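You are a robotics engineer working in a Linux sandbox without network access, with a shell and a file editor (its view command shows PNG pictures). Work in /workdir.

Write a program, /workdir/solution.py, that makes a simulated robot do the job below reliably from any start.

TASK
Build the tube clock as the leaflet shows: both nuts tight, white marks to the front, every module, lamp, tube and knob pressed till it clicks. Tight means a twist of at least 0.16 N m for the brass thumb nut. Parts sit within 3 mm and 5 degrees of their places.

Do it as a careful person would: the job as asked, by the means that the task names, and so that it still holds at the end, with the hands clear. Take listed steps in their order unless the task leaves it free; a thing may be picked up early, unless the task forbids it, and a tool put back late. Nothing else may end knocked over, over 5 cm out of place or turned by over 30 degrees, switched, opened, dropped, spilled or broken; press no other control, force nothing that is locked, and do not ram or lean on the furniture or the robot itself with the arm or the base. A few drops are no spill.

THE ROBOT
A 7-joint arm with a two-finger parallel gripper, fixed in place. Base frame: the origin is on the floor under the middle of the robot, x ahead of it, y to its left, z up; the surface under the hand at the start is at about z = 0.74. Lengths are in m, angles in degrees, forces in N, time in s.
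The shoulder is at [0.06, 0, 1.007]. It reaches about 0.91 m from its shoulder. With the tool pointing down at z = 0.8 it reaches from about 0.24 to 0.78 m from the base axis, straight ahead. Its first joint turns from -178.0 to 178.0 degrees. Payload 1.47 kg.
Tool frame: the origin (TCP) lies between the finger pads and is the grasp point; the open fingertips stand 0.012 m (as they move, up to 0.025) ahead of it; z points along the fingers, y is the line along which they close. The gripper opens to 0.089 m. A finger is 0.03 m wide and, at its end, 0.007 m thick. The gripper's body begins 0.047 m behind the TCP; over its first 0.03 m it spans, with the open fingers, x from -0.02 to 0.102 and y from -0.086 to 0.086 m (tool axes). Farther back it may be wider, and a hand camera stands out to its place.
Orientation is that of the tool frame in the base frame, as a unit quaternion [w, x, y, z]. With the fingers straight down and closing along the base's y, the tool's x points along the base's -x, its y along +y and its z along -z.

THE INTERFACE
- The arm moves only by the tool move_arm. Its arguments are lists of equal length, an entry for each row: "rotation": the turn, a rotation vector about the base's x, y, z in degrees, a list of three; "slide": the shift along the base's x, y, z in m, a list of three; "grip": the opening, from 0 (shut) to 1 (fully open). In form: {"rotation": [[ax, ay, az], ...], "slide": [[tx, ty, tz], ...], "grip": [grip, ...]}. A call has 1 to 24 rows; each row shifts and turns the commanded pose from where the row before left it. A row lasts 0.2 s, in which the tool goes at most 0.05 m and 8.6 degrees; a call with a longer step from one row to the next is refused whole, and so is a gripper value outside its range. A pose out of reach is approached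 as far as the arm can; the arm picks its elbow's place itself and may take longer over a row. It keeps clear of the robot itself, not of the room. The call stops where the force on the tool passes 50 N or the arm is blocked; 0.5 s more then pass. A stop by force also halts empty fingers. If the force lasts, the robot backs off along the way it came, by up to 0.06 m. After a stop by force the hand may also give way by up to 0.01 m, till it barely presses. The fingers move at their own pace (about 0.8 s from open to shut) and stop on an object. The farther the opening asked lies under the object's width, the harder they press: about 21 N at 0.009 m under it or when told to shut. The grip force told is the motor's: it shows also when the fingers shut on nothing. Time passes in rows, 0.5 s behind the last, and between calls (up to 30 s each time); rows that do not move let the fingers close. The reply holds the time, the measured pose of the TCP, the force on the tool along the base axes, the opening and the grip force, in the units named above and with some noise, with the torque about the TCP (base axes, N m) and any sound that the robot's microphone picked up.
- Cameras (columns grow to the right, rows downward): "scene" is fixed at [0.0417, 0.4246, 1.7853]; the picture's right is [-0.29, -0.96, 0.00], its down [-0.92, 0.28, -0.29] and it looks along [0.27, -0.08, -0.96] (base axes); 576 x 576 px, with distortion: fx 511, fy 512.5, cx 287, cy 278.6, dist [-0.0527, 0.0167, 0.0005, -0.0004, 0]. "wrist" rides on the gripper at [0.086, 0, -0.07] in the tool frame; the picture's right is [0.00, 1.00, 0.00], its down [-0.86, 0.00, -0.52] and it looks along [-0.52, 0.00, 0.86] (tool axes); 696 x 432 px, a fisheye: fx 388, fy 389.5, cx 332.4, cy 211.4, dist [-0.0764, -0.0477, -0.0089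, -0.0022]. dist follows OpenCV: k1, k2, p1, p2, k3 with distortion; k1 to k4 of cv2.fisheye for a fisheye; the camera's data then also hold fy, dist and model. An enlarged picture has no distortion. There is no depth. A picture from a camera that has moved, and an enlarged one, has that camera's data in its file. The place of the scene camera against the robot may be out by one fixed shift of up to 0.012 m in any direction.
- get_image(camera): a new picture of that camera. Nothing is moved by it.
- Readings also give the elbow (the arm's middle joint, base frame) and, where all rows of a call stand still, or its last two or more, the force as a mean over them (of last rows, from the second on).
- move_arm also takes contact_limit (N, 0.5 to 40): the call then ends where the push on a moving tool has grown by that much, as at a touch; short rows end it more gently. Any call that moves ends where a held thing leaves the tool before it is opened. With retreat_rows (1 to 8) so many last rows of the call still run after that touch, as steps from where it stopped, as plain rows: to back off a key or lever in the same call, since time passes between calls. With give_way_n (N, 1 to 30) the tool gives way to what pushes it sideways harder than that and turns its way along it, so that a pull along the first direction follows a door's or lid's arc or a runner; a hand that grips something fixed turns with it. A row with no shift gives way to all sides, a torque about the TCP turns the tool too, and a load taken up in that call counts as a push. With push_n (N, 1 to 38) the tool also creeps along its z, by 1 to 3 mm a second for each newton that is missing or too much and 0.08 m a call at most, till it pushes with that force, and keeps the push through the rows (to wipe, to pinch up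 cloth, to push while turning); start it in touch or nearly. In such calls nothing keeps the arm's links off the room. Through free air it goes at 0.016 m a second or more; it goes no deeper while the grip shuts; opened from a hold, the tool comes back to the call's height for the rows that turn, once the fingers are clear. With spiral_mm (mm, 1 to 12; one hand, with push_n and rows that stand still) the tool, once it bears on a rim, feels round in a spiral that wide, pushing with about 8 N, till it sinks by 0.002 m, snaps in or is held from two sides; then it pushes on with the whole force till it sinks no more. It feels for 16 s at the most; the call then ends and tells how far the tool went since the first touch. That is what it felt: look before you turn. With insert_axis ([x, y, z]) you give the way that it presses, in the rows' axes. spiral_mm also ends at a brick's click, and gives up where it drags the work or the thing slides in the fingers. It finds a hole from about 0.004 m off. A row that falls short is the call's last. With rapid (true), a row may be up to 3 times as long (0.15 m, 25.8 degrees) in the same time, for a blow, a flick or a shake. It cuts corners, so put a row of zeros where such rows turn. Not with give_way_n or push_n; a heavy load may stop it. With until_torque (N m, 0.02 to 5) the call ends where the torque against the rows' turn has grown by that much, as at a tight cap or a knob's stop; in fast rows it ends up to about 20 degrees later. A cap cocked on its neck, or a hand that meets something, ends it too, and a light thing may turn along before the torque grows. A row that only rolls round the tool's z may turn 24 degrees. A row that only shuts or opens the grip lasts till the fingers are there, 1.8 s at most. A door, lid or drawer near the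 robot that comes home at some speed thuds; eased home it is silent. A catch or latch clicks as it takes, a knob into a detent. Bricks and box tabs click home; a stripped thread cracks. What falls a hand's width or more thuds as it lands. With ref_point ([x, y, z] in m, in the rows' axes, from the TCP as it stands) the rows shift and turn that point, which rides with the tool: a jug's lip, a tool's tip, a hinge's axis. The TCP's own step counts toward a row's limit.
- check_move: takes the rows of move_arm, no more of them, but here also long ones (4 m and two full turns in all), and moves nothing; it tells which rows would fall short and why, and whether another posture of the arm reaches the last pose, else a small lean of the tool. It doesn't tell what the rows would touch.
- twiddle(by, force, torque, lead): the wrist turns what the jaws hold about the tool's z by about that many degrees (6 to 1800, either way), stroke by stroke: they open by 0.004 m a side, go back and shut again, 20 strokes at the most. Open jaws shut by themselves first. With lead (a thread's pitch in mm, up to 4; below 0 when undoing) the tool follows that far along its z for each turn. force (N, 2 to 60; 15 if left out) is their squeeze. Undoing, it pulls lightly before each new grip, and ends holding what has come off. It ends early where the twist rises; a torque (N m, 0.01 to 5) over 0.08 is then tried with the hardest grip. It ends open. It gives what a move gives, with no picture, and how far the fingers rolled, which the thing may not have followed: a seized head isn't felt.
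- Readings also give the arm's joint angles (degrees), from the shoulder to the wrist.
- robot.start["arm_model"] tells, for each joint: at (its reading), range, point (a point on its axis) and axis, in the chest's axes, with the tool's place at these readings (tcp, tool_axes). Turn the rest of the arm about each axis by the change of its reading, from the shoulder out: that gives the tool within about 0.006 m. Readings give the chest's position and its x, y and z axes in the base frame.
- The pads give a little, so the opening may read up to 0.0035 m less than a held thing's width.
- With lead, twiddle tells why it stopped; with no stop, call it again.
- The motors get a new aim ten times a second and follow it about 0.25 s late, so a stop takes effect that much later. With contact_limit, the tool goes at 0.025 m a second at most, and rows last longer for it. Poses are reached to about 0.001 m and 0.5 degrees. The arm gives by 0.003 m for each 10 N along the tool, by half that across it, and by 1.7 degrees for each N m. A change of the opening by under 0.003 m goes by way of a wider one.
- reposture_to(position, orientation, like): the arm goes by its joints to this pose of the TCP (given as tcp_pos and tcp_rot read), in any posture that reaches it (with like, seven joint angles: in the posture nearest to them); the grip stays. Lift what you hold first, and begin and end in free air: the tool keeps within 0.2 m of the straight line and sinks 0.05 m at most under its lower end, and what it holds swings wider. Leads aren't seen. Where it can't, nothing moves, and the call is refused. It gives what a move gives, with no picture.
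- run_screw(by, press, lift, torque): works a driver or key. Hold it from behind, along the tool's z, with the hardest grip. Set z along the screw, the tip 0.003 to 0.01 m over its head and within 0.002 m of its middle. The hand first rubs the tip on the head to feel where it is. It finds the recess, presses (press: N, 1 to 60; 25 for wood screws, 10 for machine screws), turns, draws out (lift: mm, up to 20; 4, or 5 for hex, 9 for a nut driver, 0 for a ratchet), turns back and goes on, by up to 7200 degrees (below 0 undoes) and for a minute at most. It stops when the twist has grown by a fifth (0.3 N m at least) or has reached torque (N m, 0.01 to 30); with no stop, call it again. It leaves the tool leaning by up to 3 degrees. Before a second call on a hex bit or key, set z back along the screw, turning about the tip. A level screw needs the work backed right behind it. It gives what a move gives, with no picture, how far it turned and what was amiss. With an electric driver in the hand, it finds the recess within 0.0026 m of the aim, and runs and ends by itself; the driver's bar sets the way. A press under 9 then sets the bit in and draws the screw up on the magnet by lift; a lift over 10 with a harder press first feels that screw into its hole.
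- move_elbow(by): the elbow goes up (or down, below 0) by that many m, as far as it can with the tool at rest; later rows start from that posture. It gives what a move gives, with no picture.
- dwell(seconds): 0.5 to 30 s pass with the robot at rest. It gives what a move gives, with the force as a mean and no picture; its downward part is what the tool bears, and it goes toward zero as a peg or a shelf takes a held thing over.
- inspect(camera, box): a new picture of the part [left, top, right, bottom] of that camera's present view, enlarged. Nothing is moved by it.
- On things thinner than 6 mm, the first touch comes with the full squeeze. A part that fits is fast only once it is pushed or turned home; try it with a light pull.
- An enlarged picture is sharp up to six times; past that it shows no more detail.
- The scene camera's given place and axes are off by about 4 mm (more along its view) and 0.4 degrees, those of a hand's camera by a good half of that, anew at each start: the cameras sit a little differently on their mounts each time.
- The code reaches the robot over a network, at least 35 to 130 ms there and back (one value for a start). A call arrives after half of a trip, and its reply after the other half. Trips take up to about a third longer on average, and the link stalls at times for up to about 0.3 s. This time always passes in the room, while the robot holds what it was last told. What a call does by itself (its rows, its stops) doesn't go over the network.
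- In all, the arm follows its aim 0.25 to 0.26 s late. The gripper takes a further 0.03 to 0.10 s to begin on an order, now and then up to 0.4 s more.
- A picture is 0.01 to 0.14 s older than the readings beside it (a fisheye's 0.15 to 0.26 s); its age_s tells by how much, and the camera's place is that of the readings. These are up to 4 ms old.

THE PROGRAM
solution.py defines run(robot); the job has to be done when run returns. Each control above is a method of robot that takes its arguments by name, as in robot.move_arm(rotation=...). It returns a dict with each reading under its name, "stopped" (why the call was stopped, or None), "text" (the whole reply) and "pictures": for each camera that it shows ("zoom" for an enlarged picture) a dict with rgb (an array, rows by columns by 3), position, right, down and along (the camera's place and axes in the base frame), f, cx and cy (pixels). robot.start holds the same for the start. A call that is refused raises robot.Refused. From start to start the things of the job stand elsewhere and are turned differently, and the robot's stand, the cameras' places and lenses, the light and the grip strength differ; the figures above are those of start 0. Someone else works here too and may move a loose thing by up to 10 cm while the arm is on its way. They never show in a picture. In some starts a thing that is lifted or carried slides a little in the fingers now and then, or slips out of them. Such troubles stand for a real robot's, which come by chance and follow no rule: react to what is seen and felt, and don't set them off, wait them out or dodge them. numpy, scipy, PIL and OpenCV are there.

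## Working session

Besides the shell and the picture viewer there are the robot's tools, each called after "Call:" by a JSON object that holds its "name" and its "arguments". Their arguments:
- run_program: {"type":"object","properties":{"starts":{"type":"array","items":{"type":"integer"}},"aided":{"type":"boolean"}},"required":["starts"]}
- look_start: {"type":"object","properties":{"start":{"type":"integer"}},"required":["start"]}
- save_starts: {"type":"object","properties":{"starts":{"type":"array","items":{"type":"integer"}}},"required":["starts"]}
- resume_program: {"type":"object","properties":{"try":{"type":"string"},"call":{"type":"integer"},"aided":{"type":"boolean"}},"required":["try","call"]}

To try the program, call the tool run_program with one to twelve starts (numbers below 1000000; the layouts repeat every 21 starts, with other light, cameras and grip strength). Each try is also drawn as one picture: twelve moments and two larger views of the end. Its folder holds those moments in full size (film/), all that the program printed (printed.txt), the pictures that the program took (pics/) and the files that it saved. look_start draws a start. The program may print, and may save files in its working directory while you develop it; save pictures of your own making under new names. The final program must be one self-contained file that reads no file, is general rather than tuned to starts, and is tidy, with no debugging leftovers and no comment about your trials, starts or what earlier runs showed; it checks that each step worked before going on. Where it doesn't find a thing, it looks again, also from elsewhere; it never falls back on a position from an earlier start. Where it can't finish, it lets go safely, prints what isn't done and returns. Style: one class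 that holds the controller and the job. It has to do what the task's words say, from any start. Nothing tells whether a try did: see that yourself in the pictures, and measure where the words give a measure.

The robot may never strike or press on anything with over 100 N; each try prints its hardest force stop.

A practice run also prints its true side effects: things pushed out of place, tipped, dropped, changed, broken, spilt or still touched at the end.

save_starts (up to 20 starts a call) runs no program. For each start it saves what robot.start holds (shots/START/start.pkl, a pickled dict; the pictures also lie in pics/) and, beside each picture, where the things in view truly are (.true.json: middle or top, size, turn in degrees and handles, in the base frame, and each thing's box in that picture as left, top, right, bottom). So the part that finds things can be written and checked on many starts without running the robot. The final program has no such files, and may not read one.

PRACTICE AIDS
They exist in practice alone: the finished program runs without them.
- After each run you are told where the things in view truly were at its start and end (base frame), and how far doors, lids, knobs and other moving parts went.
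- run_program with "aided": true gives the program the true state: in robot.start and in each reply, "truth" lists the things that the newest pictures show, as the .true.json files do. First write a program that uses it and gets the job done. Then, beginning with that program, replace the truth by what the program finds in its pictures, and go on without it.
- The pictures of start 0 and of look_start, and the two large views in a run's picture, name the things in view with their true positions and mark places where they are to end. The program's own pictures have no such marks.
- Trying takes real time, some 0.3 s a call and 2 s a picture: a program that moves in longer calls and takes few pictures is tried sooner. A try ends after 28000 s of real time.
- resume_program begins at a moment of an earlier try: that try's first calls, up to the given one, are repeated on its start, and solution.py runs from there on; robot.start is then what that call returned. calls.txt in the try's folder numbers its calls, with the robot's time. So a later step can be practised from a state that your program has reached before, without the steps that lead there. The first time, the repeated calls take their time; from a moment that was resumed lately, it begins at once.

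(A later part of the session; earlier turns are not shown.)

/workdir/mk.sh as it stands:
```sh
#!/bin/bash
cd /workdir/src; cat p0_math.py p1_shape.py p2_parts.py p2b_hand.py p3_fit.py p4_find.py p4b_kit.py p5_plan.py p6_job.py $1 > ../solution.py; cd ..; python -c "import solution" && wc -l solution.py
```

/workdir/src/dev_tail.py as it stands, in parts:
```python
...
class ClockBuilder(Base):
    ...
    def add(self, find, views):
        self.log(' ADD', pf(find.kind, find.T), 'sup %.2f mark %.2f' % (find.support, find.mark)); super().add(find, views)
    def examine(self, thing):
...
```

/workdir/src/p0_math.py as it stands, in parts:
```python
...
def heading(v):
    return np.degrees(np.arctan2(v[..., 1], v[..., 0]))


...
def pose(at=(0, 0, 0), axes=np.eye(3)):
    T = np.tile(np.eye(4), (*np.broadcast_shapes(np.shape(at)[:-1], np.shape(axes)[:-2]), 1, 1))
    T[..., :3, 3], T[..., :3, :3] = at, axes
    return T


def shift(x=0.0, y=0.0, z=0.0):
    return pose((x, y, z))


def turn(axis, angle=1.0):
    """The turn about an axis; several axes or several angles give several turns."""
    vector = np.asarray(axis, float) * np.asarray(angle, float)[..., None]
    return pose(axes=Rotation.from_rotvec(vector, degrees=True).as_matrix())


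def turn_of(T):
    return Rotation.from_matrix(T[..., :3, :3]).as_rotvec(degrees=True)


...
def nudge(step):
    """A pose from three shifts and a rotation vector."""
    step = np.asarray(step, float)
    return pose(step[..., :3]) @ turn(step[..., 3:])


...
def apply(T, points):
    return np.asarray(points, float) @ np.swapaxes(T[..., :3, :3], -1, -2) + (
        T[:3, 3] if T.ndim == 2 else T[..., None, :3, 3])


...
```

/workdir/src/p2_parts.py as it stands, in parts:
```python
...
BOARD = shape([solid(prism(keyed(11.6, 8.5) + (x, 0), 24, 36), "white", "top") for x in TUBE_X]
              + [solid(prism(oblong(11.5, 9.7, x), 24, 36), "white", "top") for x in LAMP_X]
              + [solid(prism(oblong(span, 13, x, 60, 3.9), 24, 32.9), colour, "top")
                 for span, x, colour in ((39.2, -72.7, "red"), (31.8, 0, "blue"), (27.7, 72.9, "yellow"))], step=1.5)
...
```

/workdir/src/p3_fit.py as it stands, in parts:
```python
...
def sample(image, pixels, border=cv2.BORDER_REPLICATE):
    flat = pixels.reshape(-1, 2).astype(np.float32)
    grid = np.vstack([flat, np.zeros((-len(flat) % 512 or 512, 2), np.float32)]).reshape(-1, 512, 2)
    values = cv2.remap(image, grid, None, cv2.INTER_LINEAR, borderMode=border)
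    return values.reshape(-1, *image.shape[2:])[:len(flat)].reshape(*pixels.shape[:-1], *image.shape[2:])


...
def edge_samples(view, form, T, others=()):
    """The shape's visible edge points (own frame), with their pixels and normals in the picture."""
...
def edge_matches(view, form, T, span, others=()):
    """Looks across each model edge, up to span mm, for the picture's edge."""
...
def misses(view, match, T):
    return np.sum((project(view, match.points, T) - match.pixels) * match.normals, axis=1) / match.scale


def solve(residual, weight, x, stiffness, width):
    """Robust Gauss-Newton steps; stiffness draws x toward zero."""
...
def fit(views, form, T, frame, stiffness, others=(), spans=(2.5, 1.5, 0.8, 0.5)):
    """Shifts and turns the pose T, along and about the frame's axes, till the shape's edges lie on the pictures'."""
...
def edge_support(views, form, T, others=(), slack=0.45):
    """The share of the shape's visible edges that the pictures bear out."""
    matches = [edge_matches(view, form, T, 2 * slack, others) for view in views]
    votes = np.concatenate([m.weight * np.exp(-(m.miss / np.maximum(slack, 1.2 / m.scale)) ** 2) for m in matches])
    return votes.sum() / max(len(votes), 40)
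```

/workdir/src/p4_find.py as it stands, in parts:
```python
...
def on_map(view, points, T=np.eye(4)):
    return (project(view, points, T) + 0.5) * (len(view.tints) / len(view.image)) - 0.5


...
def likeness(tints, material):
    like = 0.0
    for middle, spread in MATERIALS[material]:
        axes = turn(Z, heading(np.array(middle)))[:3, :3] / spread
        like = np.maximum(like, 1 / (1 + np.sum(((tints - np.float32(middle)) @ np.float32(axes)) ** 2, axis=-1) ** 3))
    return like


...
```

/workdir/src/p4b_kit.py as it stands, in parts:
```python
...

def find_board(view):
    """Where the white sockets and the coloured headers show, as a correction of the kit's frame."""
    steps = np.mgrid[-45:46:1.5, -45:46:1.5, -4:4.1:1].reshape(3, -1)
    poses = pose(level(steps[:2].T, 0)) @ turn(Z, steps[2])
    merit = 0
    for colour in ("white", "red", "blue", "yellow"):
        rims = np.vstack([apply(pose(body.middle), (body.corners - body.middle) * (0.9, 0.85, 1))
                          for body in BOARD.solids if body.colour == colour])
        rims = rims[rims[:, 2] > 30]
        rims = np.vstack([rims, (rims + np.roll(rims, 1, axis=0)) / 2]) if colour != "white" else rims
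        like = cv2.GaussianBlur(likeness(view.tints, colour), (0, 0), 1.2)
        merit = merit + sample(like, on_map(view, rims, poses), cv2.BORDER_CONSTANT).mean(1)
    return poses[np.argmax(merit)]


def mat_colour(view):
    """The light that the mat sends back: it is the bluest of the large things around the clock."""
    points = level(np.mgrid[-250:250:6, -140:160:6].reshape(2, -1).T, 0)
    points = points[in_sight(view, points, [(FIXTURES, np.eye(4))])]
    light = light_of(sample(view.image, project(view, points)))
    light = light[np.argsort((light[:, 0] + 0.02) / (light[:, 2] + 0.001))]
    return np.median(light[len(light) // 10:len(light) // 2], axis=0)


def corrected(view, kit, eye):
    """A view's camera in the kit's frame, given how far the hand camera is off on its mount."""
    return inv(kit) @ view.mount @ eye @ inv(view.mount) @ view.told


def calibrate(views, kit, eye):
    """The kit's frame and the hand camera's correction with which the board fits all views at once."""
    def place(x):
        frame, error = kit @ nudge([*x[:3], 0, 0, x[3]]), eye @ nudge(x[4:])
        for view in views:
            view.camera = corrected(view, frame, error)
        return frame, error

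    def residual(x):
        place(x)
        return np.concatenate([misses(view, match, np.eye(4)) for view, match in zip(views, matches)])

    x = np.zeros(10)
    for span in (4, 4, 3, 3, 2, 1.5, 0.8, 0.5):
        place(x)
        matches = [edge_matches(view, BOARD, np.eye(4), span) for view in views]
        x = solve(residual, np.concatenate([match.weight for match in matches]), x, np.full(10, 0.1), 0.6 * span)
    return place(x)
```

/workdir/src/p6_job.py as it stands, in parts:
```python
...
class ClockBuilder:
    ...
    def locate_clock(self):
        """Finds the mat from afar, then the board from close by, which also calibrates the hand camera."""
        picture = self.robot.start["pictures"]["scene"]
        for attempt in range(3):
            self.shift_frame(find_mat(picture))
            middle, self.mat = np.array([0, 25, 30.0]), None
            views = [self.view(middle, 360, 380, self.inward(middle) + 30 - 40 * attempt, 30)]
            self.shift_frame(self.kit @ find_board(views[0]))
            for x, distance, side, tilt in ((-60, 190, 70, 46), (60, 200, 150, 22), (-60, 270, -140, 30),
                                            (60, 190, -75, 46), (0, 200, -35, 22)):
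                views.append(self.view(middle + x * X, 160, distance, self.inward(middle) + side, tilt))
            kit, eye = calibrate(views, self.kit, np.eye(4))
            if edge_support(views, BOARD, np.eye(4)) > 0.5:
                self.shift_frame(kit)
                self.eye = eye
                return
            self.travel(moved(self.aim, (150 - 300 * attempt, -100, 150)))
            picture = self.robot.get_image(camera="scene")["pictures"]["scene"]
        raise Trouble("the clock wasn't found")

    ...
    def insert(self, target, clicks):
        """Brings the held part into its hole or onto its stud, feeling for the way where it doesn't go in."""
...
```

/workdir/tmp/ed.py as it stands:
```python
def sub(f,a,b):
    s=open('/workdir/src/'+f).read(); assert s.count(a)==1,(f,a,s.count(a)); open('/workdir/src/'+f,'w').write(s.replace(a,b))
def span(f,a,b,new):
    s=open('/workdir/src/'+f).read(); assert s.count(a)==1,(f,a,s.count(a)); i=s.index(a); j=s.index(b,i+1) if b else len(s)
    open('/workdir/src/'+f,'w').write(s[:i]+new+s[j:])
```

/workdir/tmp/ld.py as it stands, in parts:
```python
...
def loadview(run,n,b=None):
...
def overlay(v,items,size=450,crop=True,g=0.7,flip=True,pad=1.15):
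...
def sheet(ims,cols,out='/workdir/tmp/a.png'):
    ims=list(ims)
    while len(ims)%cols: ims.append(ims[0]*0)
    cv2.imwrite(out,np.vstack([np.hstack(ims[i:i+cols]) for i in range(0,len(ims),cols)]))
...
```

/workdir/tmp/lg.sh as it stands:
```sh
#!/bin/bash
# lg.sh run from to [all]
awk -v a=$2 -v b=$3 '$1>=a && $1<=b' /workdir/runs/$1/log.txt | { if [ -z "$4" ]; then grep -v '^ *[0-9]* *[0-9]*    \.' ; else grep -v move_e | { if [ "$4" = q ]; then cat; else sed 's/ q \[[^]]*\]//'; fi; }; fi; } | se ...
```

```bash
cd /workdir && cat > tmp/c1.py <<'EOF'
from ld import *
ims=[]
for run in ('023_start5','023_start7','023_start8'):
    ns=sorted(int(p.split('_')[-1][:-3]) for p in glob.glob(f'/workdir/runs/{run}/view_*.pk'))[:6]
    V=[loadview(run,n) for n in ns]
    print(run,ns,V[0].kit[:3,3],heading(V[0].kit[:3,0]),V[1].kit[:3,3],heading(V[1].kit[:3,0]))
    tr=[t for t in V[0].truth if 'fascia' in t['name']]
    ims+=[overlay(v,[(BOARD,np.eye(4))],330,crop=False) for v in V]
sheet(ims,6)
EOF
python tmp/c1.py 2>&1 || (cd tmp && python c1.py)
```

```text
023_start5 [3, 5, 7, 9, 11, 13] [402.4 418.2 752. ] -44.00000000000002 [398.1 422.4 752. ] -45.00000000000003
023_start7 [3, 5, 7, 9, 11, 13] [362.4 458.2 752. ] -44.00000000000002 [356.  460.3 752. ] -45.00000000000003
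023_start8 [3, 5, 7, 9, 11, 13] [362.4 394.2 752. ] -44.00000000000002 [362.5 392.1 752. ] -46.00000000000002
```

View /workdir/tmp/a.png

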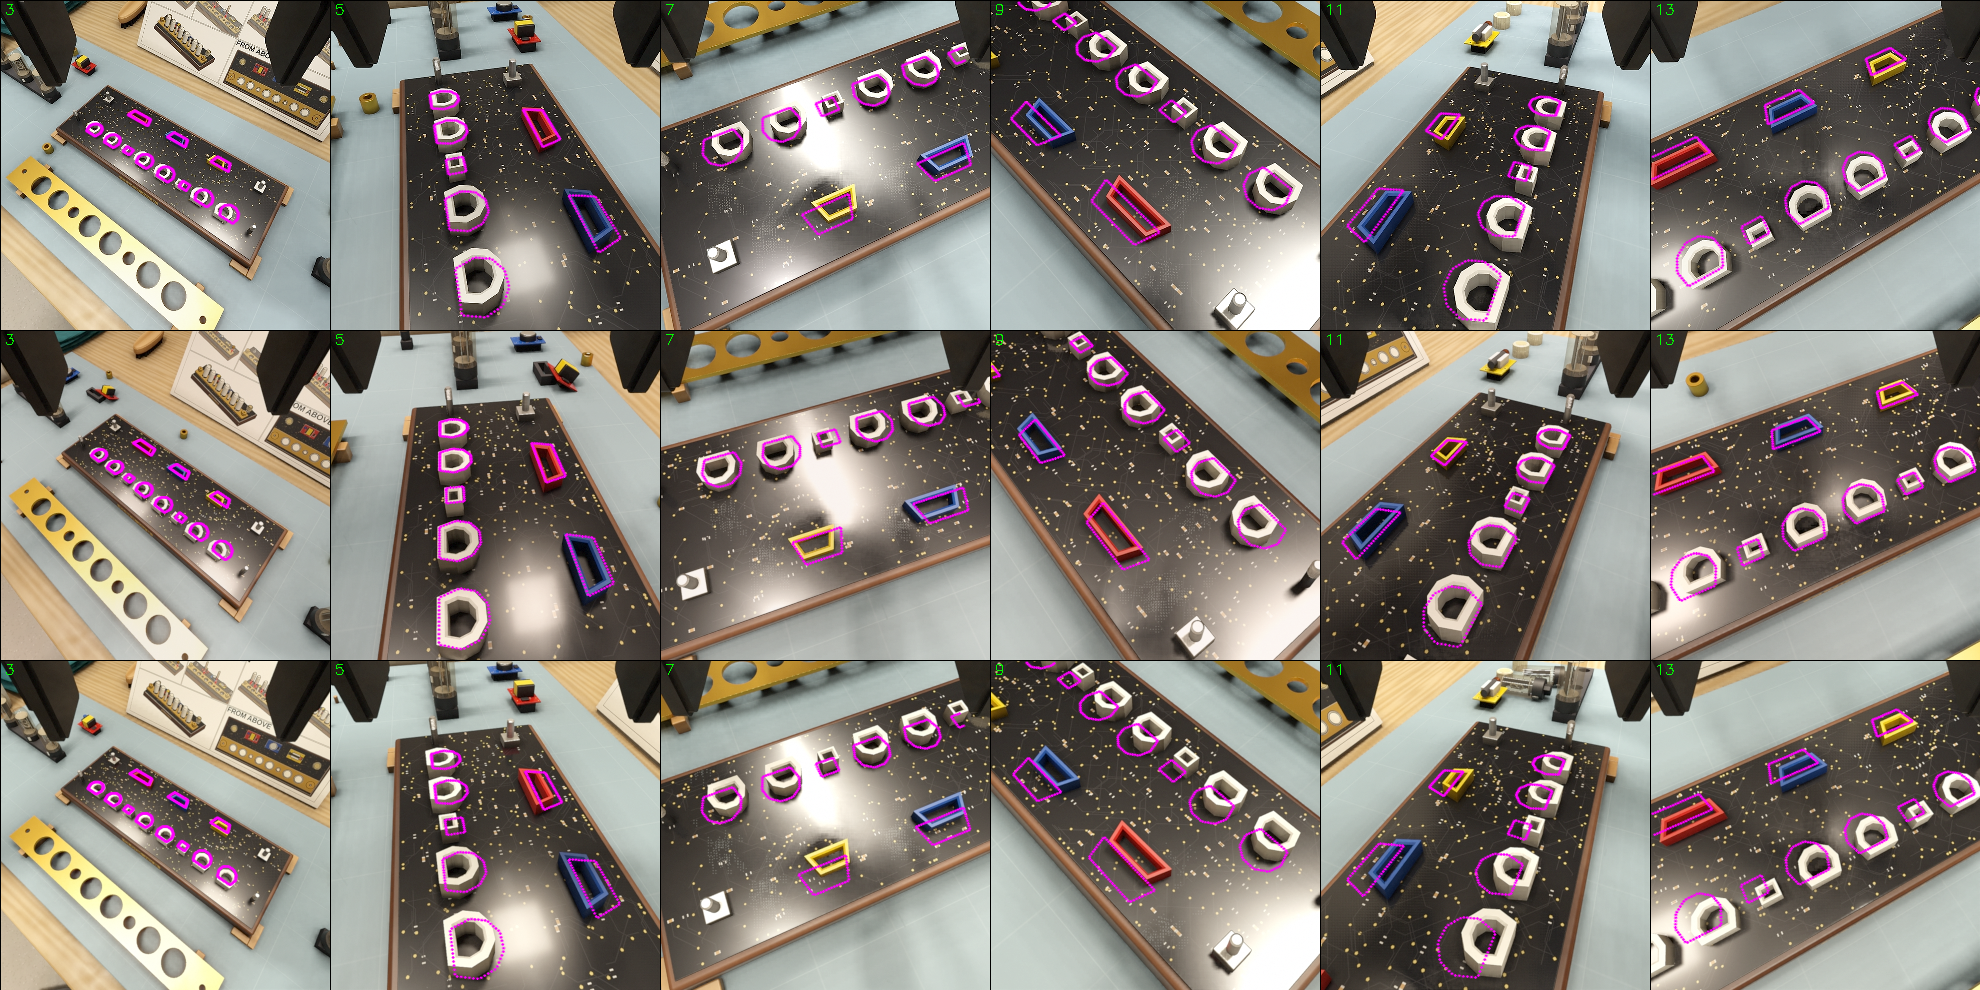

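```bash
cd /workdir && grep -n "^BOARD" -A8 src/p2_parts.py | head -30; grep -n "^def part" -A32 src/p2_parts.py | head -60; du -sh runs; ls runs | tr '\n' ' '
```

```text
98:BOARD = shape([solid(prism(keyed(11.6, 8.5) + (x, 0), 24, 36), "white", "top") for x in TUBE_X]
99-              + [solid(prism(oblong(11.5, 9.7, x), 24, 36), "white", "top") for x in LAMP_X]
100-              + [solid(prism(oblong(span, 13, x, 60, 3.9), 24, 32.9), colour, "top")
101-                 for span, x, colour in ((39.2, -72.7, "red"), (31.8, 0, "blue"), (27.7, 72.9, "yellow"))], step=1.5)
102-MAT = oblong(860, 340, y=8)
103-TABLE = -12.0
104-MAT_SLAB = solid(prism(MAT, TABLE, 0), "mat", "none")
105-
106-
49:def part(form, colours, grips, is_round=False, keyed=False, clicks=False):
50-    """colours are those to look for; grips are the pinches that hold it."""
51-    middle = (form.corners.min(0) + form.corners.max(0)) / 2 * Z
52-    weight = form.skin[:, 2].mean() * Z
53-    probes = [form.skin[form.skin[:, 6] == index] for index in range(len(form.solids))]
54-    probes = [p[np.linspace(0, len(p) - 1, 10 + 170 * len(p) // len(form.skin)).astype(int)] for p in probes]
55-    return Record(**vars(form), colours=colours, grips=grips, is_round=is_round, keyed=keyed, clicks=clicks, middle=middle,
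56-                  marked=is_round and keyed, size=np.ptp(form.corners, axis=0), rests=rests_of(form, weight), probes=np.vstack(probes),
57-                  rims=form.edges[(np.arange(300) * 0.618034 % 1 * len(form.edges)).astype(int)])
58-
59-
60-TUBE_X, LAMP_X, STUD_X, SHAFT_X = (-114, -78, -18, 18, 78, 114), (-48, 48), (-152, 152), (-138, 138)
61-CARD_GRIPS = [pinch(14 * Y, (-22, 0, 7.8), (22, 0, 7.8), 3.5), pinch(22 * X, (0, -14, 7.8), (0, 14, 7.8), 4)]
62-PARTS = {
63-    "fascia": part(shape([solid(prism(oblong(332, 44), 0, 4), "brass")],
64-                         [(r, x, z, up) for r, row in ((14.05, TUBE_X), (7.5, LAMP_X), (3.45, STUD_X)) for x in row
65-                          for z, up in ((4, 1), (0, -1))], 2.0),
66-                   ["brass"], [pinch(22 * Y, (-14, 0, 2), (14, 0, 2), 2.5 * abs(lean), Y + lean * Z) for lean in (0, -0.2, 0.2)]),
67-    "red module": part(module("red", 28, solid(prism(oblong(19.7, 17.75), 8.6, 22.6), "black", "outline"),
68-                              solid(prism(oblong(11.7, 18), 8.6, 22.8), "yellow", "top"),
69-                              solid(prism(circle(3.7, -16, 4.4), 8.6, 19.7), "blue", "outline"),
70-                              solid(prism(oblong(6, 8.5, 16.3, -3.5), 8.6, 10.6), "black", "none")),
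71-                       ["red"], [pinch(10 * Y, 8.6 * Z, 22.6 * Z), *CARD_GRIPS], keyed=True, clicks=True),
72-    "blue module": part(module("blue", 21, solid(lathe((11.35, 8.6), (11.35, 16.6)), "black", "outline"),
73-                               solid(lathe((10, 16.6), (10, 17.6)), "steel", "top"),
74-                               solid(prism(oblong(6.5, 9.9, 16.2), 8.6, 10.6), "black", "outline")),
75-                        ["blue"], [*[pinch(apply(turn(Z, yaw), 11.35 * Y), 8.6 * Z, 16.6 * Z, abs(yaw) / 200)
76-                                     for yaw in (0, 30, -30, 60, -60)], *CARD_GRIPS], keyed=True, clicks=True),
77-    "yellow module": part(module("yellow", 17, solid(prism(oblong(24, 16), 8.6, 18.4), "white", "outline"),
78-                                 solid(rod(4.5, -21, 21, 16)), solid(rod(5.2, 12, 19, 16), "orange", "outline")),
79-                          ["yellow"], [pinch(8 * Y, 8.6 * Z, 18.4 * Z), *CARD_GRIPS], keyed=True, clicks=True),
80-    "tube": part(shape([solid(lathe((12.95, 8.3), (12.95, 21.7))), solid(bulb(12.65, 21.7, 63.8, 75.1), "glass", "outline"),
81-                        solid(prism(keyed(7, 4.1), 0, 8.3), "black", "none"), mark(13.25, 4.1, 13.2, 20.8),
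2.8G	runs
002_start1 004_start7 005_start7 006_start8 008_start12 009_start15 010_start1 010_start15 010_start2 010_start20 011_start12 012_start25 012_start4 012_start46 013_start12 014_start0 014_start12 014_start4 014_start9 015_start12 016_start0 017_start12 018_start0 019_start12 020_start12 021_start0 021_start1 021_start2 021_start3 021_start4 021_start6 022_start0 023_start2 023_start5 023_start6 023_start7 023_start8 
```

```bash
cd /workdir && cat > tmp/e12.py <<'EOF'
import sys; sys.path.insert(0,'/workdir/tmp')
from ed import *
f='p4b_kit.py'
span(f,'def find_board(view):','def mat_colour','''def poses_about(reach, step, yaws):
    """A grid of level poses around the origin."""
    shifts = np.arange(-reach, reach + step / 2, step)
    x, y, yaw = np.reshape(np.meshgrid(shifts, shifts, yaws), (3, -1))
    return pose(np.c_[x, y, 0 * x]) @ turn(Z, yaw)


def find_board(view):
    """Where the white sockets and the coloured headers show, as a correction of the kit's frame."""
    poses, merit = poses_about(45, 1.5, np.arange(-4.0, 5)), 0
    for colour in ("white", "red", "blue", "yellow"):
        rims = np.vstack([apply(pose(body.middle), (body.corners - body.middle) * (0.9, 0.85, 1))
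                          for body in BOARD.solids if body.colour == colour])
        rims = rims[rims[:, 2] > 30]
        rims = np.vstack([rims, (rims + np.roll(rims, 1, axis=0)) / 2]) if colour != "white" else rims
        like = cv2.GaussianBlur(likeness(view.tints, colour), (0, 0), 1.2)
        merit = merit + sample(like, on_map(view, rims, poses), cv2.BORDER_CONSTANT).mean(1)
    return poses[np.argmax(merit)]


def align_board(view):
    """The pose at which the board's edges lie on those of this one view."""
    poses = poses_about(16, 1, np.arange(-2.5, 3, 0.5))
    points, _, normals = edge_samples(view, BOARD, np.eye(4))
    some = np.linspace(0, len(points) - 1, min(len(points), 120)).astype(int)
    x, y = normals[some].T
    grain = sample(view.grain, on_map(view, points[some], poses), cv2.BORDER_CONSTANT)
    T = poses[np.argmax(grain[..., 0] @ (y * y - x * x) - grain[..., 1] @ (2 * x * y))]
    return fit([view], BOARD, T, shift(0, 25, 35), np.full(6, 0.3), (), (2, 1.5, 1, 0.6))


''')
span(f,'def calibrate(views, kit, eye):','\n\n# ----','''def calibrate(views, kit):
    """The kit's frame and the hand camera's correction with which the board fits all views at once."""
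    def place(x):
        frame, eye = kit @ nudge([*x[:3], 0, 0, x[3]]), nudge(x[4:])
        for view in views:
            view.camera = corrected(view, frame, eye)
        return frame, eye

    def residual(x):
        place(x)
        return np.concatenate([misses(view, match, np.eye(4)) for view, match in zip(views, matches)])

    x = np.zeros(10)
    place(x)
    matches = [edge_matches(view, BOARD, align_board(view), 0.8) for view in views]
    for span in (16, 6, 2, 1.5, 0.8, 0.5):
        x = solve(residual, np.concatenate([match.weight for match in matches]), x, np.full(10, 0.1), 0.6 * span)
        place(x)
        if span <= 2:
            matches = [edge_matches(view, BOARD, np.eye(4), span) for view in views]
    return place(x)
''')
sub('p6_job.py','calibrate(views, self.kit, np.eye(4))','calibrate(views, self.kit)')
EOF
python tmp/e12.py; ./mk.sh dev_tail.py; cat > tmp/c2.py <<'EOF'
from ld import *
for run in sorted(os.listdir('/workdir/runs')):
    ns=sorted(int(p.split('_')[-1][:-3]) for p in glob.glob(f'/workdir/runs/{run}/view_*.pk'))
    if not ns or ns[0]>5: continue
    for k in (0,6,12) if run in ('023_start8',) else (0,):
      try:
        V=[loadview(run,n) for n in ns[k:k+6]]
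        t=time.time(); kit,eye=calibrate(V,V[1].kit)
        print(run,kit[:3,3],'%.2f'%heading(kit[:3,0]),eye[:3,3],turn_of(eye)*10,'sup %.2f'%edge_support(V,BOARD,np.eye(4)),np.round([edge_support([v],BOARD,np.eye(4)) for v in V],2)*10,'%.1fs'%(time.time()-t),flush=True)
      except Exception as e: print(run,repr(e)[:80])
EOF
cd tmp; python c2.py
```

```text
1791 solution.py
013_start12 TypeError("calibrate() missing 1 required positional argument: 'eye'")
014_start0 TypeError("calibrate() missing 1 required positional argument: 'eye'")
014_start12 TypeError("calibrate() missing 1 required positional argument: 'eye'")
014_start4 TypeError("calibrate() missing 1 required positional argument: 'eye'")
014_start9 TypeError("calibrate() missing 1 required positional argument: 'eye'")
021_start0 TypeError("calibrate() missing 1 required positional argument: 'eye'")
021_start1 TypeError("calibrate() missing 1 required positional argument: 'eye'")
021_start2 TypeError("calibrate() missing 1 required positional argument: 'eye'")
021_start3 TypeError("calibrate() missing 1 required positional argument: 'eye'")
021_start4 TypeError("calibrate() missing 1 required positional argument: 'eye'")
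021_start6 TypeError("calibrate() missing 1 required positional argument: 'eye'")
023_start2 TypeError("calibrate() missing 1 required positional argument: 'eye'")
023_start5 TypeError("calibrate() missing 1 required positional argument: 'eye'")
023_start6 TypeError("calibrate() missing 1 required positional argument: 'eye'")
023_start7 TypeError("calibrate() missing 1 required positional argument: 'eye'")
023_start8 TypeError("calibrate() missing 1 required positional argument: 'eye'")
023_start8 TypeError("calibrate() missing 1 required positional argument: 'eye'")
023_start8 TypeError("calibrate() missing 1 required positional argument: 'eye'")Traceback (most recent call last):
  File "/workdir/tmp/e12.py", line 36, in <module>
    span(f,'def calibrate(views, kit, eye):','\n\n# ----','''def calibrate(views, kit):
    ~~~~^^^^^^^^^^^^^^^^^^^^^^^^^^^^^^^^^^^^^^^^^^^^^^^^^^^^^^^^^^^^^^^^^^^^^^^^^^^^^^^
        """The kit's frame and the hand camera's correction with which the board fits all views at once."""
        ^^^^^^^^^^^^^^^^^^^^^^^^^^^^^^^^^^^^^^^^^^^^^^^^^^^^^^^^^^^^^^^^^^^^^^^^^^^^^^^^^^^^^^^^^^^^^^^^^^^
    ...<18 lines>...
        return place(x)
        ^^^^^^^^^^^^^^^
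    ''')
    ^^^^
  File "/workdir/tmp/ed.py", line 4, in span
    s=open('/workdir/src/'+f).read(); assert s.count(a)==1,(f,a,s.count(a)); i=s.index(a); j=s.index(b,i+1) if b else len(s)
                                                                                             ~~~~~~~^^^^^^^
ValueError: substring not found
```

```bash
cd /workdir && python - <<'EOF'
s=open('tmp/e12.py').read()
i=s.index("span(f,'def find_board"); j=s.index("span(f,'def calibrate")
s=s[:i]+s[j:].replace("'\\n\\n# ----'","None")
open('tmp/e12b.py','w').write(s)
EOF
python tmp/e12b.py; ./mk.sh dev_tail.py; cd tmp; python c2.py
```

```text
1794 solution.py
013_start12 [394.2 351.4 752.3] -44.99 [-2.4 -0.5  6.3] [-0.8  3.  -0.4] sup 0.82 [7.9 6.6 8.5 9.  7.9 8.8] 1.9s
014_start0 [323.3 422.3 753.2] -45.11 [-0.7 -1.2  4.1] [-0.1 -0.5  0.2] sup 0.90 [9.2 9.2 8.9 8.9 8.9 8.6] 1.7s
014_start12 [394.1 351.5 751.8] -45.05 [-2.2 -0.4  6.8] [0.2 2.4 0. ] sup 0.84 [8.1 8.1 7.9 8.8 8.3 9. ] 1.9s
014_start4 [323.1 493.1 752.6] -44.99 [1.  2.5 1.5] [ 0.5 -0.7  2.8] sup 0.87 [9.2 9.  8.  9.2 7.6 8.5] 2.2s
014_start9 [393.6 422.  751.9] -45.00 [-0.2  0.7 -0.3] [ 1.2 -0.6  0. ] sup 0.90 [9.2 8.8 8.4 9.3 9.  9.1] 2.5s
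021_start0 [323.4 422.3 753. ] -45.07 [-0.8 -1.3  4.3] [-0.  -0.4 -0.3] sup 0.90 [9.2 9.2 8.8 8.9 9.  8.7] 1.7s
021_start1 [ 492.9 -252.2  751.8] -135.00 [ 0.1 -0.6  2. ] [-1.6  0.2  2. ] sup 0.88 [8.3 9.1 8.6 9.2 8.7 9. ] 2.4s
021_start2 [252.5 422.2 752. ] -45.00 [0.8 0.8 1.7] [ 0.9  2.2 -3.6] sup 0.87 [8.3 9.  8.6 9.  8.7 8.8] 2.7s
021_start3 [394.3 421.8 752.1] -45.01 [ 0.5  0.9 -1.2] [ 0.8  0.9 -0.4] sup 0.89 [9.1 8.8 8.2 9.1 9.2 8.9] 1.8s
021_start4 [323.1 493.  751.8] -44.95 [1.  1.6 2.2] [-0.4 -0.6  2.1] sup 0.85 [9.2 8.2 8.8 7.  8.8 8.8] 2.3s
021_start6 [287.5 386.7 751.8] -44.92 [-0.9  1.5  1.5] [-0.2  0.1 -1.4] sup 0.89 [8.8 8.8 8.9 9.3 8.7 8.9] 1.8s
023_start2 [252.5 422.2 751.7] -45.01 [1.  0.5 1.9] [ 0.7  2.  -3.5] sup 0.88 [8.4 9.  8.9 9.  9.  8.7] 2.2s
023_start5 [394.2 421.9 752.5] -45.03 [ 0.8 -0.7 -3.2] [1.3 4.6 0.4] sup 0.87 [9.3 8.6 8.5 8.2 8.  9. ] 2.1s
023_start6 [287.5 386.7 752.1] -44.97 [-0.9  1.6  1.3] [-0.6 -0.1 -1. ] sup 0.89 [8.7 8.7 8.7 9.3 8.7 8.9] 2.2s
023_start7 [357.8 458.  751.6] -44.94 [-1.3 -2.3 -2. ] [0.1 0.4 0.9] sup 0.88 [8.7 8.9 8.3 9.3 8.8 8.8] 2.0s
023_start8 [358.3 387.2 752.7] -45.06 [ 1.7 -2.6 -5.2] [ 1.8  3.6 -1.1] sup 0.87 [8.4 8.7 8.6 9.1 8.9 8.9] 2.6s
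023_start8 [358.4 387.3 752.5] -45.13 [ 1.9 -2.5 -5.1] [ 2.1  3.  -0.6] sup 0.86 [8.1 8.5 8.2 9.  8.8 9. ] 2.3s
023_start8 [359.7 386.5 750.1] -45.13 [ 1.  -2.  -2.9] [ 3.9  2.5 -1.4] sup 0.79 [0.  0.  7.6 7.8 8.4 8. ] 1.5s
```

```bash
cd /workdir && grep -n "RECOVER\|ATTEMPT" runs/023_start6/log.txt | cut -c1-120 | head -40; grep -n "RECOVER\|ATTEMPT" runs/023_start2/log.txt | cut -c1-120 | head -40
```

```text
100:  75   196 ATTEMPT tube None real 265
125:  94   242 ATTEMPT red module [-72.7  60.   26. ] real 329
149: 112   286 ATTEMPT blue module [ 0. 60. 26.] real 400
173: 130   340 ATTEMPT yellow module [72.9 60.  26. ] real 495
196: 147   377 ATTEMPT spacer [-152.    0.   24.] real 561
402: 299   760 ATTEMPT spacer [152.   0.  24.] real 1006
425: 315   815 ATTEMPT fascia [ 0.  0. 38.] real 1046
449: 332   850 ATTEMPT nut [-152.    0.   42.] real 1087
527: 403   982 ATTEMPT nut [152.   0.  42.] real 1339
604: 473  1106 ATTEMPT lamp [-48.   0.  28.] real 1559
628: 491  1147 ATTEMPT lamp [48.  0. 28.] real 1603
653: 510  1185 ATTEMPT tube [-114.     0.    27.5] real 1638
702: 551  1306 RECOVER : the tube didn't go in
713: 560  1320 ATTEMPT tube [-114.     0.    27.5] real 1890
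762: 601  1441 RECOVER : the tube didn't go in
773: 610  1457 ATTEMPT tube [-114.     0.    27.5] real 2181
796: 627  1492 ATTEMPT tube [-78.    0.   27.5] real 2221
818: 643  1522 ATTEMPT tube [-18.    0.   27.5] real 2258
841: 660  1558 ATTEMPT tube [18.   0.  27.5] real 2299
865: 678  1595 ATTEMPT tube [78.   0.  27.5] real 2345
890: 697  1633 ATTEMPT tube [114.    0.   27.5] real 2385
919: 720  1686 ATTEMPT knob [-138.   60.   36.] real 2439
943: 738  1726 ATTEMPT knob [138.  60.  36.] real 2485
69:  49    91 ATTEMPT red module [-72.7  60.   26. ] real 160
94:  68   164 ATTEMPT blue module [ 0. 60. 26.] real 264
118:  86   218 ATTEMPT yellow module [72.9 60.  26. ] real 373
142: 104   259 ATTEMPT spacer [-152.    0.   24.] real 448
167: 122   294 ATTEMPT spacer [152.   0.  24.] real 500
194: 142   330 ATTEMPT fascia [ 0.  0. 38.] real 555
222: 160   385 ATTEMPT fascia [ 0.  0. 38.] real 618
247: 178   416 ATTEMPT nut [-152.    0.   42.] real 651
325: 249   546 ATTEMPT nut [152.   0.  42.] real 887
403: 320   670 ATTEMPT lamp [-48.   0.  28.] real 1081
426: 337   708 ATTEMPT lamp [48.  0. 28.] real 1114
451: 356   743 ATTEMPT tube [-114.     0.    27.5] real 1148
476: 375   787 ATTEMPT tube [-78.    0.   27.5] real 1202
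497: 390   817 ATTEMPT tube [-18.    0.   27.5] real 1243
521: 408   854 ATTEMPT tube [18.   0.  27.5] real 1288
545: 426   891 ATTEMPT tube [78.   0.  27.5] real 1338
569: 444   927 ATTEMPT tube [114.    0.   27.5] real 1386
598: 467   980 ATTEMPT knob [-138.   60.   36.] real 1446
607: 472   997 RECOVER : the knob is no longer where it was
618: 481  1018 ATTEMPT knob [-138.   60.   36.] real 1481
643: 500  1055 ATTEMPT knob [138.  60.  36.] real 1520
```

```bash
cd /workdir && tmp/lg.sh 023_start6 147 299 all | cut -c1-200 | head -70; echo ...; tmp/lg.sh 023_start6 510 552 all | cut -c1-210
```

```text
 147 377 . move_a 5 [71.5 60.1 89. ] lean 1 F [-0.1 -0.1 0.2] Mz -0.05 w 28.5 
 147 377 ATTEMPT spacer [-152. 0. 24.] real 561
 147 377 EXAMINE spacer [-218.2 -132.1 7. ] tilt 0 yaw -103
 148 380 . move_a 13 [-181.4 -129.8 140.5] lean 9 F [-0.3 0. -0.5] Mz -0.01 w 88.8 
 149 380 look [-218.2 -132.1 7. ] 44 TRUE brass spacer [-218.4 -131.6 6.9] tilt 0 yaw -162
 149 380 SEEN spacer [-218.3 -132. 7. ] tilt 0 yaw -103 sup 0.87 mark 0.00 views 1
 149 380 PLAN 3.4s cost 1.17 w 14 gap 6.5 tip [0. 0. 3.5] lean 0 -> 0 cam 137 -> 135 to spacer [-152. 0. 31.] tilt 0 yaw -105
 150 390 . move_a 23 [-218.2 -131.4 56.6] lean 0 F [-1. -0.1 0. ] Mz 0.05 w 26.8 
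 151 390 look [-218.3 -132. 7. ] 44 TRUE brass spacer [-218.4 -131.6 6.9] tilt 0 yaw -162
 152 391 . move_a 1 [-218.4 -131.7 46.6] lean 0 F [ 0.5 0.2 -0.6] Mz -0.02 w 27.3 
 153 392 . move_a 4 {cl4} [-218.2 -131.2 29. ] lean 0 F [-0.6 0.1 -0.4] Mz -0.04 w 26.8 
 154 394 . move_a 1 [-218. -131.2 29.1] lean 0 F [-0.2 -0.5 -0.4] Mz -0.01 w 13.7 
 155 395 . move_a 1 [-218. -131.2 29.1] lean 0 F [ 0.1 -0.3 0.5] Mz 0.03 w 13.7 
 155 395 PICKED spacer [-218.2 -131.9 7. ] tilt 0 yaw -102
 156 397 . move_a 4 {cl15} [-217.5 -131.7 44.8] lean 0 F [ 0.3 0.8 -0.5] Mz 0.00 w 13.7 part [-217.3 -132. 15.7]
 157 400 . move_a 10 [-152.7 0.2 87.3] lean 0 F [0.4 0.6 0. ] Mz 0.00 w 13.7 part [-152.3 0. 58.2]
 158 400 look [-152.4 0. 65.2] 54 TRUE brass spacer [-151.9 -0.1 64.9] tilt 0 yaw -165
 158 400 HOLD spacer [-152.4 0. 65.2] tilt 0 yaw -105 by [ 0. -0. 0.] [0. 0. 0.] grip 28.3
 159 401 . move_a 1 [-152.9 0. 83. ] lean 0 F [-0.4 0.4 -0.6] Mz 0.02 w 13.7 part [-152.5 -0.2 53.9]
 160 403 . move_a 8 {cl3} [-152.5 0.6 53. ] lean 0 F [-1.1 0.3 -0.2] Mz -0.02 w 13.7 stopped in row 8: the force on the tool changed by as much a part [-152.1 0.4 23.9]
 161 404 . move_a 1 [-152.4 0.5 53. ] lean 0 F [ 0.4 -0.8 0.2] Mz -0.04 w 26.8 
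 162 406 . move_a 5 [-152.2 0.5 80. ] lean 0 F [-0.5 -0.1 0.3] Mz 0.00 w 26.8 
 163 406 look [-152. 0. 31.] 44 TRUE brass spacer [-151.9 -0.1 30.9] tilt 0 yaw -165
 163 406 SITS True
 164 412 . move_a 24 [-345.6 -162.6 256.3] lean 4 F [ 0.6 0.4 -0.2] Mz 0.01 w 88.6 
 165 413 . move_a 1 [-345.4 -162.5 256.3] lean 4 F [0.2 0.1 0.7] Mz -0.03 w 88.6 
 166 413 look [-385. -75. 0.] 300
 168 417 . move_a 12 [-341.7 36.9 253.4] lean 14 F [-0.6 0.6 -0.8] Mz 0.02 w 88.6 
 169 417 look [-385. 131. 0.] 300
 170 420 . move_a 10 [-142.6 35.3 256.1] lean 4 F [-0. -1.1 -0.2] Mz 0.01 w 88.6 
 171 420 look [-130. 131. 0.] 300
 172 423 . move_a 10 [-124.2 -170.3 256. ] lean 4 F [ 1. -0. -0.1] Mz 0.01 w 88.6 
 173 423 look [-130. -75. 0.] 300
 174 426 . move_a 10 [ 77.6 -155. 256.4] lean 4 F [ 0.3 -0.3 -0.4] Mz -0.02 w 88.6 
 175 426 look [130. -75. 0.] 300
 176 429 . move_a 10 [ 79.1 50.9 256. ] lean 4 F [ 0.1 0.2 -0.2] Mz 0.03 w 88.6 
 177 429 look [130. 131. 0.] 300
 178 432 . move_a 11 [305. 77.2 256.1] lean 4 F [ 0. 0.4 -0.5] Mz 0.00 w 88.6 
 179 432 look [385. 131. 0.] 300
 180 435 . move_a 10 [ 297. -110.7 255.9] lean 4 F [-0.6 0.7 -0.9] Mz -0.01 w 88.6 
 181 435 look [385. -75. 0.] 300
 182 441 . move_a 24 [ 341.4 -146. 256. ] lean 3 F [-0.4 -0.2 -0.2] Mz 0.01 w 88.6 
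 183 445 . move_a 19 [ 372.3 -171.2 255.7] lean 4 F [ 0.8 0.3 -0.3] Mz 0.01 w 88.6 
 184 445 look [385. -75. 0.] 300
 185 448 . move_a 10 [391.8 35.2 256.4] lean 4 F [1.1 0.1 0.3] Mz 0.00 w 88.6 
 186 448 look [385. 131. 0.] 300
 188 452 . move_a 10 [175.9 46.4 255.5] lean 4 F [-0.6 0.1 0.3] Mz 0.01 w 88.6 
 189 452 look [130. 131. 0.] 300
 191 456 . move_a 10 [ 172.7 -158.7 256.4] lean 4 F [-0.6 0. -0.5] Mz -0.02 w 88.6 
 192 456 look [130. -75. 0.] 300
 193 459 . move_a 10 [ -45.7 -117.4 255.7] lean 4 F [-0.6 0. -0.3] Mz -0.02 w 88.6 
 194 459 look [-130. -75. 0.] 300
 196 464 . move_a 10 [-53.5 73.7 256. ] lean 4 F [ 0.1 -0.4 0.2] Mz 0.03 w 88.6 
 197 464 look [-130. 131. 0.] 300
 198 467 . move_a 12 [-297.4 76.1 253. ] lean 15 F [-0.1 0.4 0.7] Mz -0.02 w 88.6 
 199 467 look [-385. 131. 0.] 300
 200 470 . move_a 9 [-290.1 -85.6 257. ] lean 4 F [ 0.1 -0.4 -0.5] Mz -0.02 w 88.6 
 201 470 look [-385. -75. 0.] 300
 201 470 ADD fascia [ -0.4 -110. 16. ] tilt 0 yaw 0 sup 0.71 mark 0.00
 201 470 ADD tube [-380.2 17.9 40.9] tilt 0 yaw -8 sup 0.67 mark 0.05
 201 470 ADD tube [-315.2 17.9 40.9] tilt 0 yaw 35 sup 0.65 mark 0.97
 201 470 ADD tube [-250.2 17.9 41. ] tilt 0 yaw -0 sup 0.66 mark 0.82
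 201 470 ADD tube [249.7 18. 41. ] tilt 0 yaw -63 sup 0.63 mark 0.66
 201 470 ADD tube [314.6 17.8 41. ] tilt 0 yaw -70 sup 0.64 mark 0.81
 201 470 ADD tube [379.6 17.8 41. ] tilt 0 yaw -1 sup 0.68 mark 0.68
 201 470 ADD lamp [-375.2 -57.1 35. ] tilt 0 yaw 1 sup 0.72 mark 0.86
 201 470 ADD lamp [374.7 -57.1 35. ] tilt 0 yaw -2 sup 0.76 mark 0.75
 201 470 ADD nut [ 309.6 -107.1 8. ] tilt 0 yaw -163 sup 0.71 mark 0.00
 201 470 ADD nut [ 243.6 -126.1 8. ] tilt 0 yaw 170 sup 0.64 mark 0.00
 201 470 ADD knob [364.8 105.8 8.7] tilt 0 yaw -165 sup 0.51 mark 0.00
...
 510 1185 . move_a 7 [ 48.6 -0. 123.1] lean 0 F [ 0.6 -0.2 1.1] Mz -0.02 w 24.8 
 510 1185 ATTEMPT tube [-114. 0. 27.5] real 1638
 510 1185 EXAMINE tube [249.8 18.1 40.9] tilt 0 yaw -63
 511 1189 . move_a 19 [175.5 -19.2 166.8] lean 24 F [-0.1 -0.2 0.9] Mz 0.02 w 89.1 
 512 1189 look [249.8 18.1 40.9] 105 TRUE digit tube [249.8 18.1 40.9] tilt 0 yaw -63
 512 1189 SEEN tube [250.1 18.4 41. ] tilt 0 yaw -63 sup 0.74 mark 1.53 views 1
 512 1189 PLAN 0.3s cost 0.11 w 25 gap 6.5 tip [ 0. 0. 35.] lean 0 -> 0 cam 57 -> 120 to tube [-114. 0. 65.] tilt 0 yaw 0
 513 1196 . move_a 24 [250.7 19.1 123. ] lean 0 F [0. 1. 0.5] Mz 0.02 w 39.1 
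 514 1197 . move_a 3 [250.2 17.6 112.4] lean 0 F [0.1 0.3 0.3] Mz 0.00 w 39.1 
 515 1197 look [250.1 18.4 41. ] 105 TRUE digit tube [249.8 18.1 40.9] tilt 0 yaw -63
 516 1199 . move_a 1 [250.3 18.9 103.4] lean 0 F [-0.1 0.1 0.4] Mz -0.01 w 39.1 
 517 1201 . move_a 8 {cl4} [249.5 17.9 62.8] lean 0 F [-0.1 -0.1 0.5] Mz 0.00 w 39.1 
 518 1202 . move_a 1 [249.4 18.1 62.8] lean 0 F [ 0.1 0.2 -0.5] Mz 0.01 w 25.5 
 519 1203 . move_a 1 [249.4 18.1 62.7] lean 0 F [-0.6 -0.2 0.3] Mz -0.01 w 25.5 
 519 1203 PICKED tube [250.1 18.3 41. ] tilt 0 yaw -64
 520 1204 . move_a 5 {cl15} [250.6 17.6 79.9] lean 0 F [-0.6 0.9 -0.1] Mz 0.00 w 25.5 part [250.9 18.1 20.7]
 521 1209 . move_a 18 [-113.4 -0.2 110.7] lean 0 F [-0.1 -0.7 0. ] Mz -0.02 w 24.7 part [-113.7 0.3 51.5]
 522 1209 look [-113.6 0.3 89. ] 115 TRUE digit tube [-113.7 -0.1 89.9] tilt 0 yaw 10
 522 1209 HOLD tube [-113.6 0.3 89. ] tilt 0 yaw 0 by [ 0. 0. -0.] [-0. -0. -0.] grip 24.5
 523 1210 . move_a 1 [-113.4 -0.1 107. ] lean 0 F [ 0.9 -0.1 -0.3] Mz 0.00 w 24.7 part [-113.7 0.4 47.8]
 524 1212 . move_a 6 {cl3} [-114. -0.3 93.1] lean 0 F [ 0.1 -0.8 0. ] Mz 0.02 w 24.7 stopped in row 6: the force on the tool changed by as much a part [-114.3 0.2 33.9]
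 525 1214 . move_a 8 {'push_n': 5} [-113.8 -0.2 92.9] lean 0 F [-0.8 -1.8 5.1] Mz -0.01 w 24.7 part [-114.2 0.3 33.7]
 526 1231 . move_a 3 {'push_n': 8, 'spiral_mm': 3.0} [-113.1 -1.3 92.1] lean 1 F [-2.4 4.5 6.8] Mz -0.06 w 24.4 {'the tool': '[-0.0002, -0.0013, -0.0006]'} part [-113.8 0.3 33. ]
 527 1235 . move_a 16 {'push_n': 6} [-112.9 -2.1 91.9] lean 1 F [-1.1 3. 5.2] Mz -0.04 w 24.4 part [-113.5 -0.6 32.8]
 528 1237 . move_a 8 {'push_n': 14} [-113.1 -2. 91.7] lean 1 F [ 1.1 -2.3 15.1] Mz -0.05 w 24.4 part [-113.6 -0.6 32.6]
 529 1238 . move_a 5 {cl4} [-112.8 -1.9 92.1] lean 1 F [0.4 0.1 1.8] Mz -0.02 w 24.4 stopped in row 2: the force on the tool changed by as much a part [-113.5 -0.5 33. ]
 530 1239 . move_a 1 [-112.9 -2. 92.1] lean 1 F [0.1 0.1 0.4] Mz 0.03 w 24.4 part [-113.5 -0.6 33. ]
 531 1240 . move_a 4 {cl4} [-113.4 -2. 108.3] lean 1 F [-0.1 0.1 -0.5] Mz 0.00 w 24.4 part [-113.5 -0.6 49.2]
 532 1242 . move_a 6 [-114.1 -0.8 111.1] lean 0 F [-0.2 -0.1 0.6] Mz 0.02 w 24.4 part [-114.4 -0.2 51.9]
 533 1242 look [-114.3 -0.3 89.4] 115 TRUE digit tube [-115.1 -0.1 90.9] tilt 2 yaw 15
 533 1242 HOLD tube [-114.3 -0.3 89.4] tilt 0 yaw 0 by [-0.1 0.1 0.6] [ 0. 0.7 -0. ] grip 23.6
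 534 1244 . move_a 1 [-113.9 0.1 106.3] lean 0 F [ 0.8 -0.4 -1. ] Mz 0.01 w 24.4 part [-113.9 0.2 47.7]
 535 1245 . move_a 6 {cl3} [-114.2 0.4 93.1] lean 1 F [-0.1 -0.2 0.4] Mz 0.03 w 24.4 stopped in row 5: the force on the tool changed by as much a part [-114.1 0.3 34.5]
 536 1248 . move_a 8 {'push_n': 5} [-114.2 0.2 92.7] lean 1 F [ 2. -3.1 6.4] Mz -0.02 w 24.4 part [-114.1 0.2 34.1]
 537 1264 . move_a 3 {'push_n': 8, 'spiral_mm': 3.5} [-114.1 0.2 91.2] lean 1 F [ 0.8 -3. 6. ] Mz -0.03 w 24.4 {'the tool': '[0.0002, 0.0002, -0.0017]'} part [-114. 0.1 32.6]
 538 1268 . move_a 16 {'push_n': 6} [-114. 0.3 91.1] lean 1 F [ 0.5 -2.6 7. ] Mz 0.00 w 24.4 part [-114. 0.3 32.5]
 539 1271 . move_a 8 {'push_n': 14} [-114.8 1.6 90.6] lean 0 F [ 1. -4. 13.5] Mz -0.01 w 24.4 part [-114.9 1.7 32. ]
 540 1272 . move_a 5 {cl4} [-114.8 1.8 90.9] lean 0 F [-0.4 -0.6 0.8] Mz -0.01 w 24.4 stopped in row 2: the force on the tool changed by as much a part [-114.8 1.9 32.3]
 541 1272 . move_a 1 [-114.1 1. 91.4] lean 0 F [-0.2 1.1 1.2] Mz -0.04 w 24.4 part [-114.2 1.2 32.8]
 542 1274 . move_a 4 {cl4} [-114.1 0.3 106.8] lean 1 F [ 0.6 -0.3 -1.1] Mz 0.02 w 24.4 part [-114.2 0.3 48.2]
 543 1276 . move_a 6 [-113.6 -0.6 110.2] lean 0 F [-0.9 -0.6 -0.5] Mz 0.00 w 24.4 part [-113.6 -0.5 51.6]
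 544 1276 look [-113.6 -0.6 89.1] 115 TRUE digit tube [-113.7 -0.1 90.9] tilt 3 yaw 15
 544 1276 HOLD tube [-113.6 -0.6 89.1] tilt 0 yaw -0 by [ 0.9 -1.7 0.9] [ 0. -1.8 0. ] grip 23.6
 545 1277 . move_a 1 [-113.9 -0.6 105.4] lean 1 F [ 0.7 -0.3 -0.7] Mz 0.03 w 24.4 part [-113.8 -1. 47.7]
 546 1279 . move_a 6 {cl3} [-113.9 0.4 90.9] lean 1 F [0.4 0.4 0.8] Mz 0.01 w 24.4 stopped in row 6: the force on the tool changed by as much a part [-113.8 0.3 33.2]
 547 1281 . move_a 8 {'push_n': 5} [-114. 0.1 90.7] lean 1 F [0.6 0.3 4.9] Mz -0.01 w 24.4 part [-113.9 0.2 33. ]
 548 1298 . move_a 3 {'push_n': 8, 'spiral_mm': 4.0} [-116. 0.5 90.2] lean 1 F [10.6 -1.1 8. ] Mz 0.02 w 24.4 {'the tool': '[-0.0011, 0.0017, -0.0004]'} part [-115.1 -0. 32.5]
 549 1302 . move_a 16 {'push_n': 6} [-122.5 -0.5 91.3] lean 1 F [1.1 0.4 5. ] Mz -0.01 w 24.4 part [-122.3 -0.4 33.6]
 550 1304 . move_a 8 {'push_n': 14} [-122.8 0.1 91.2] lean 1 F [ 5.1 -3.8 14.5] Mz 0.02 w 24.4 part [-122.5 0.1 33.5]
 551 1306 . move_a 5 {cl15} [-122.6 -0.4 99.6] lean 1 F [ 0.5 -0.2 0.7] Mz 0.00 w 24.4 part [-122.5 -0.7 41.9]
 551 1306 RECOVER : the tube didn't go in
 552 1307 . move_a 5 {cl15} [-122.2 -1.1 115.8] lean 1 F [-0.2 0.2 -0.8] Mz -0.03 w 24.4 part [-122. -1.4 58.1]
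```

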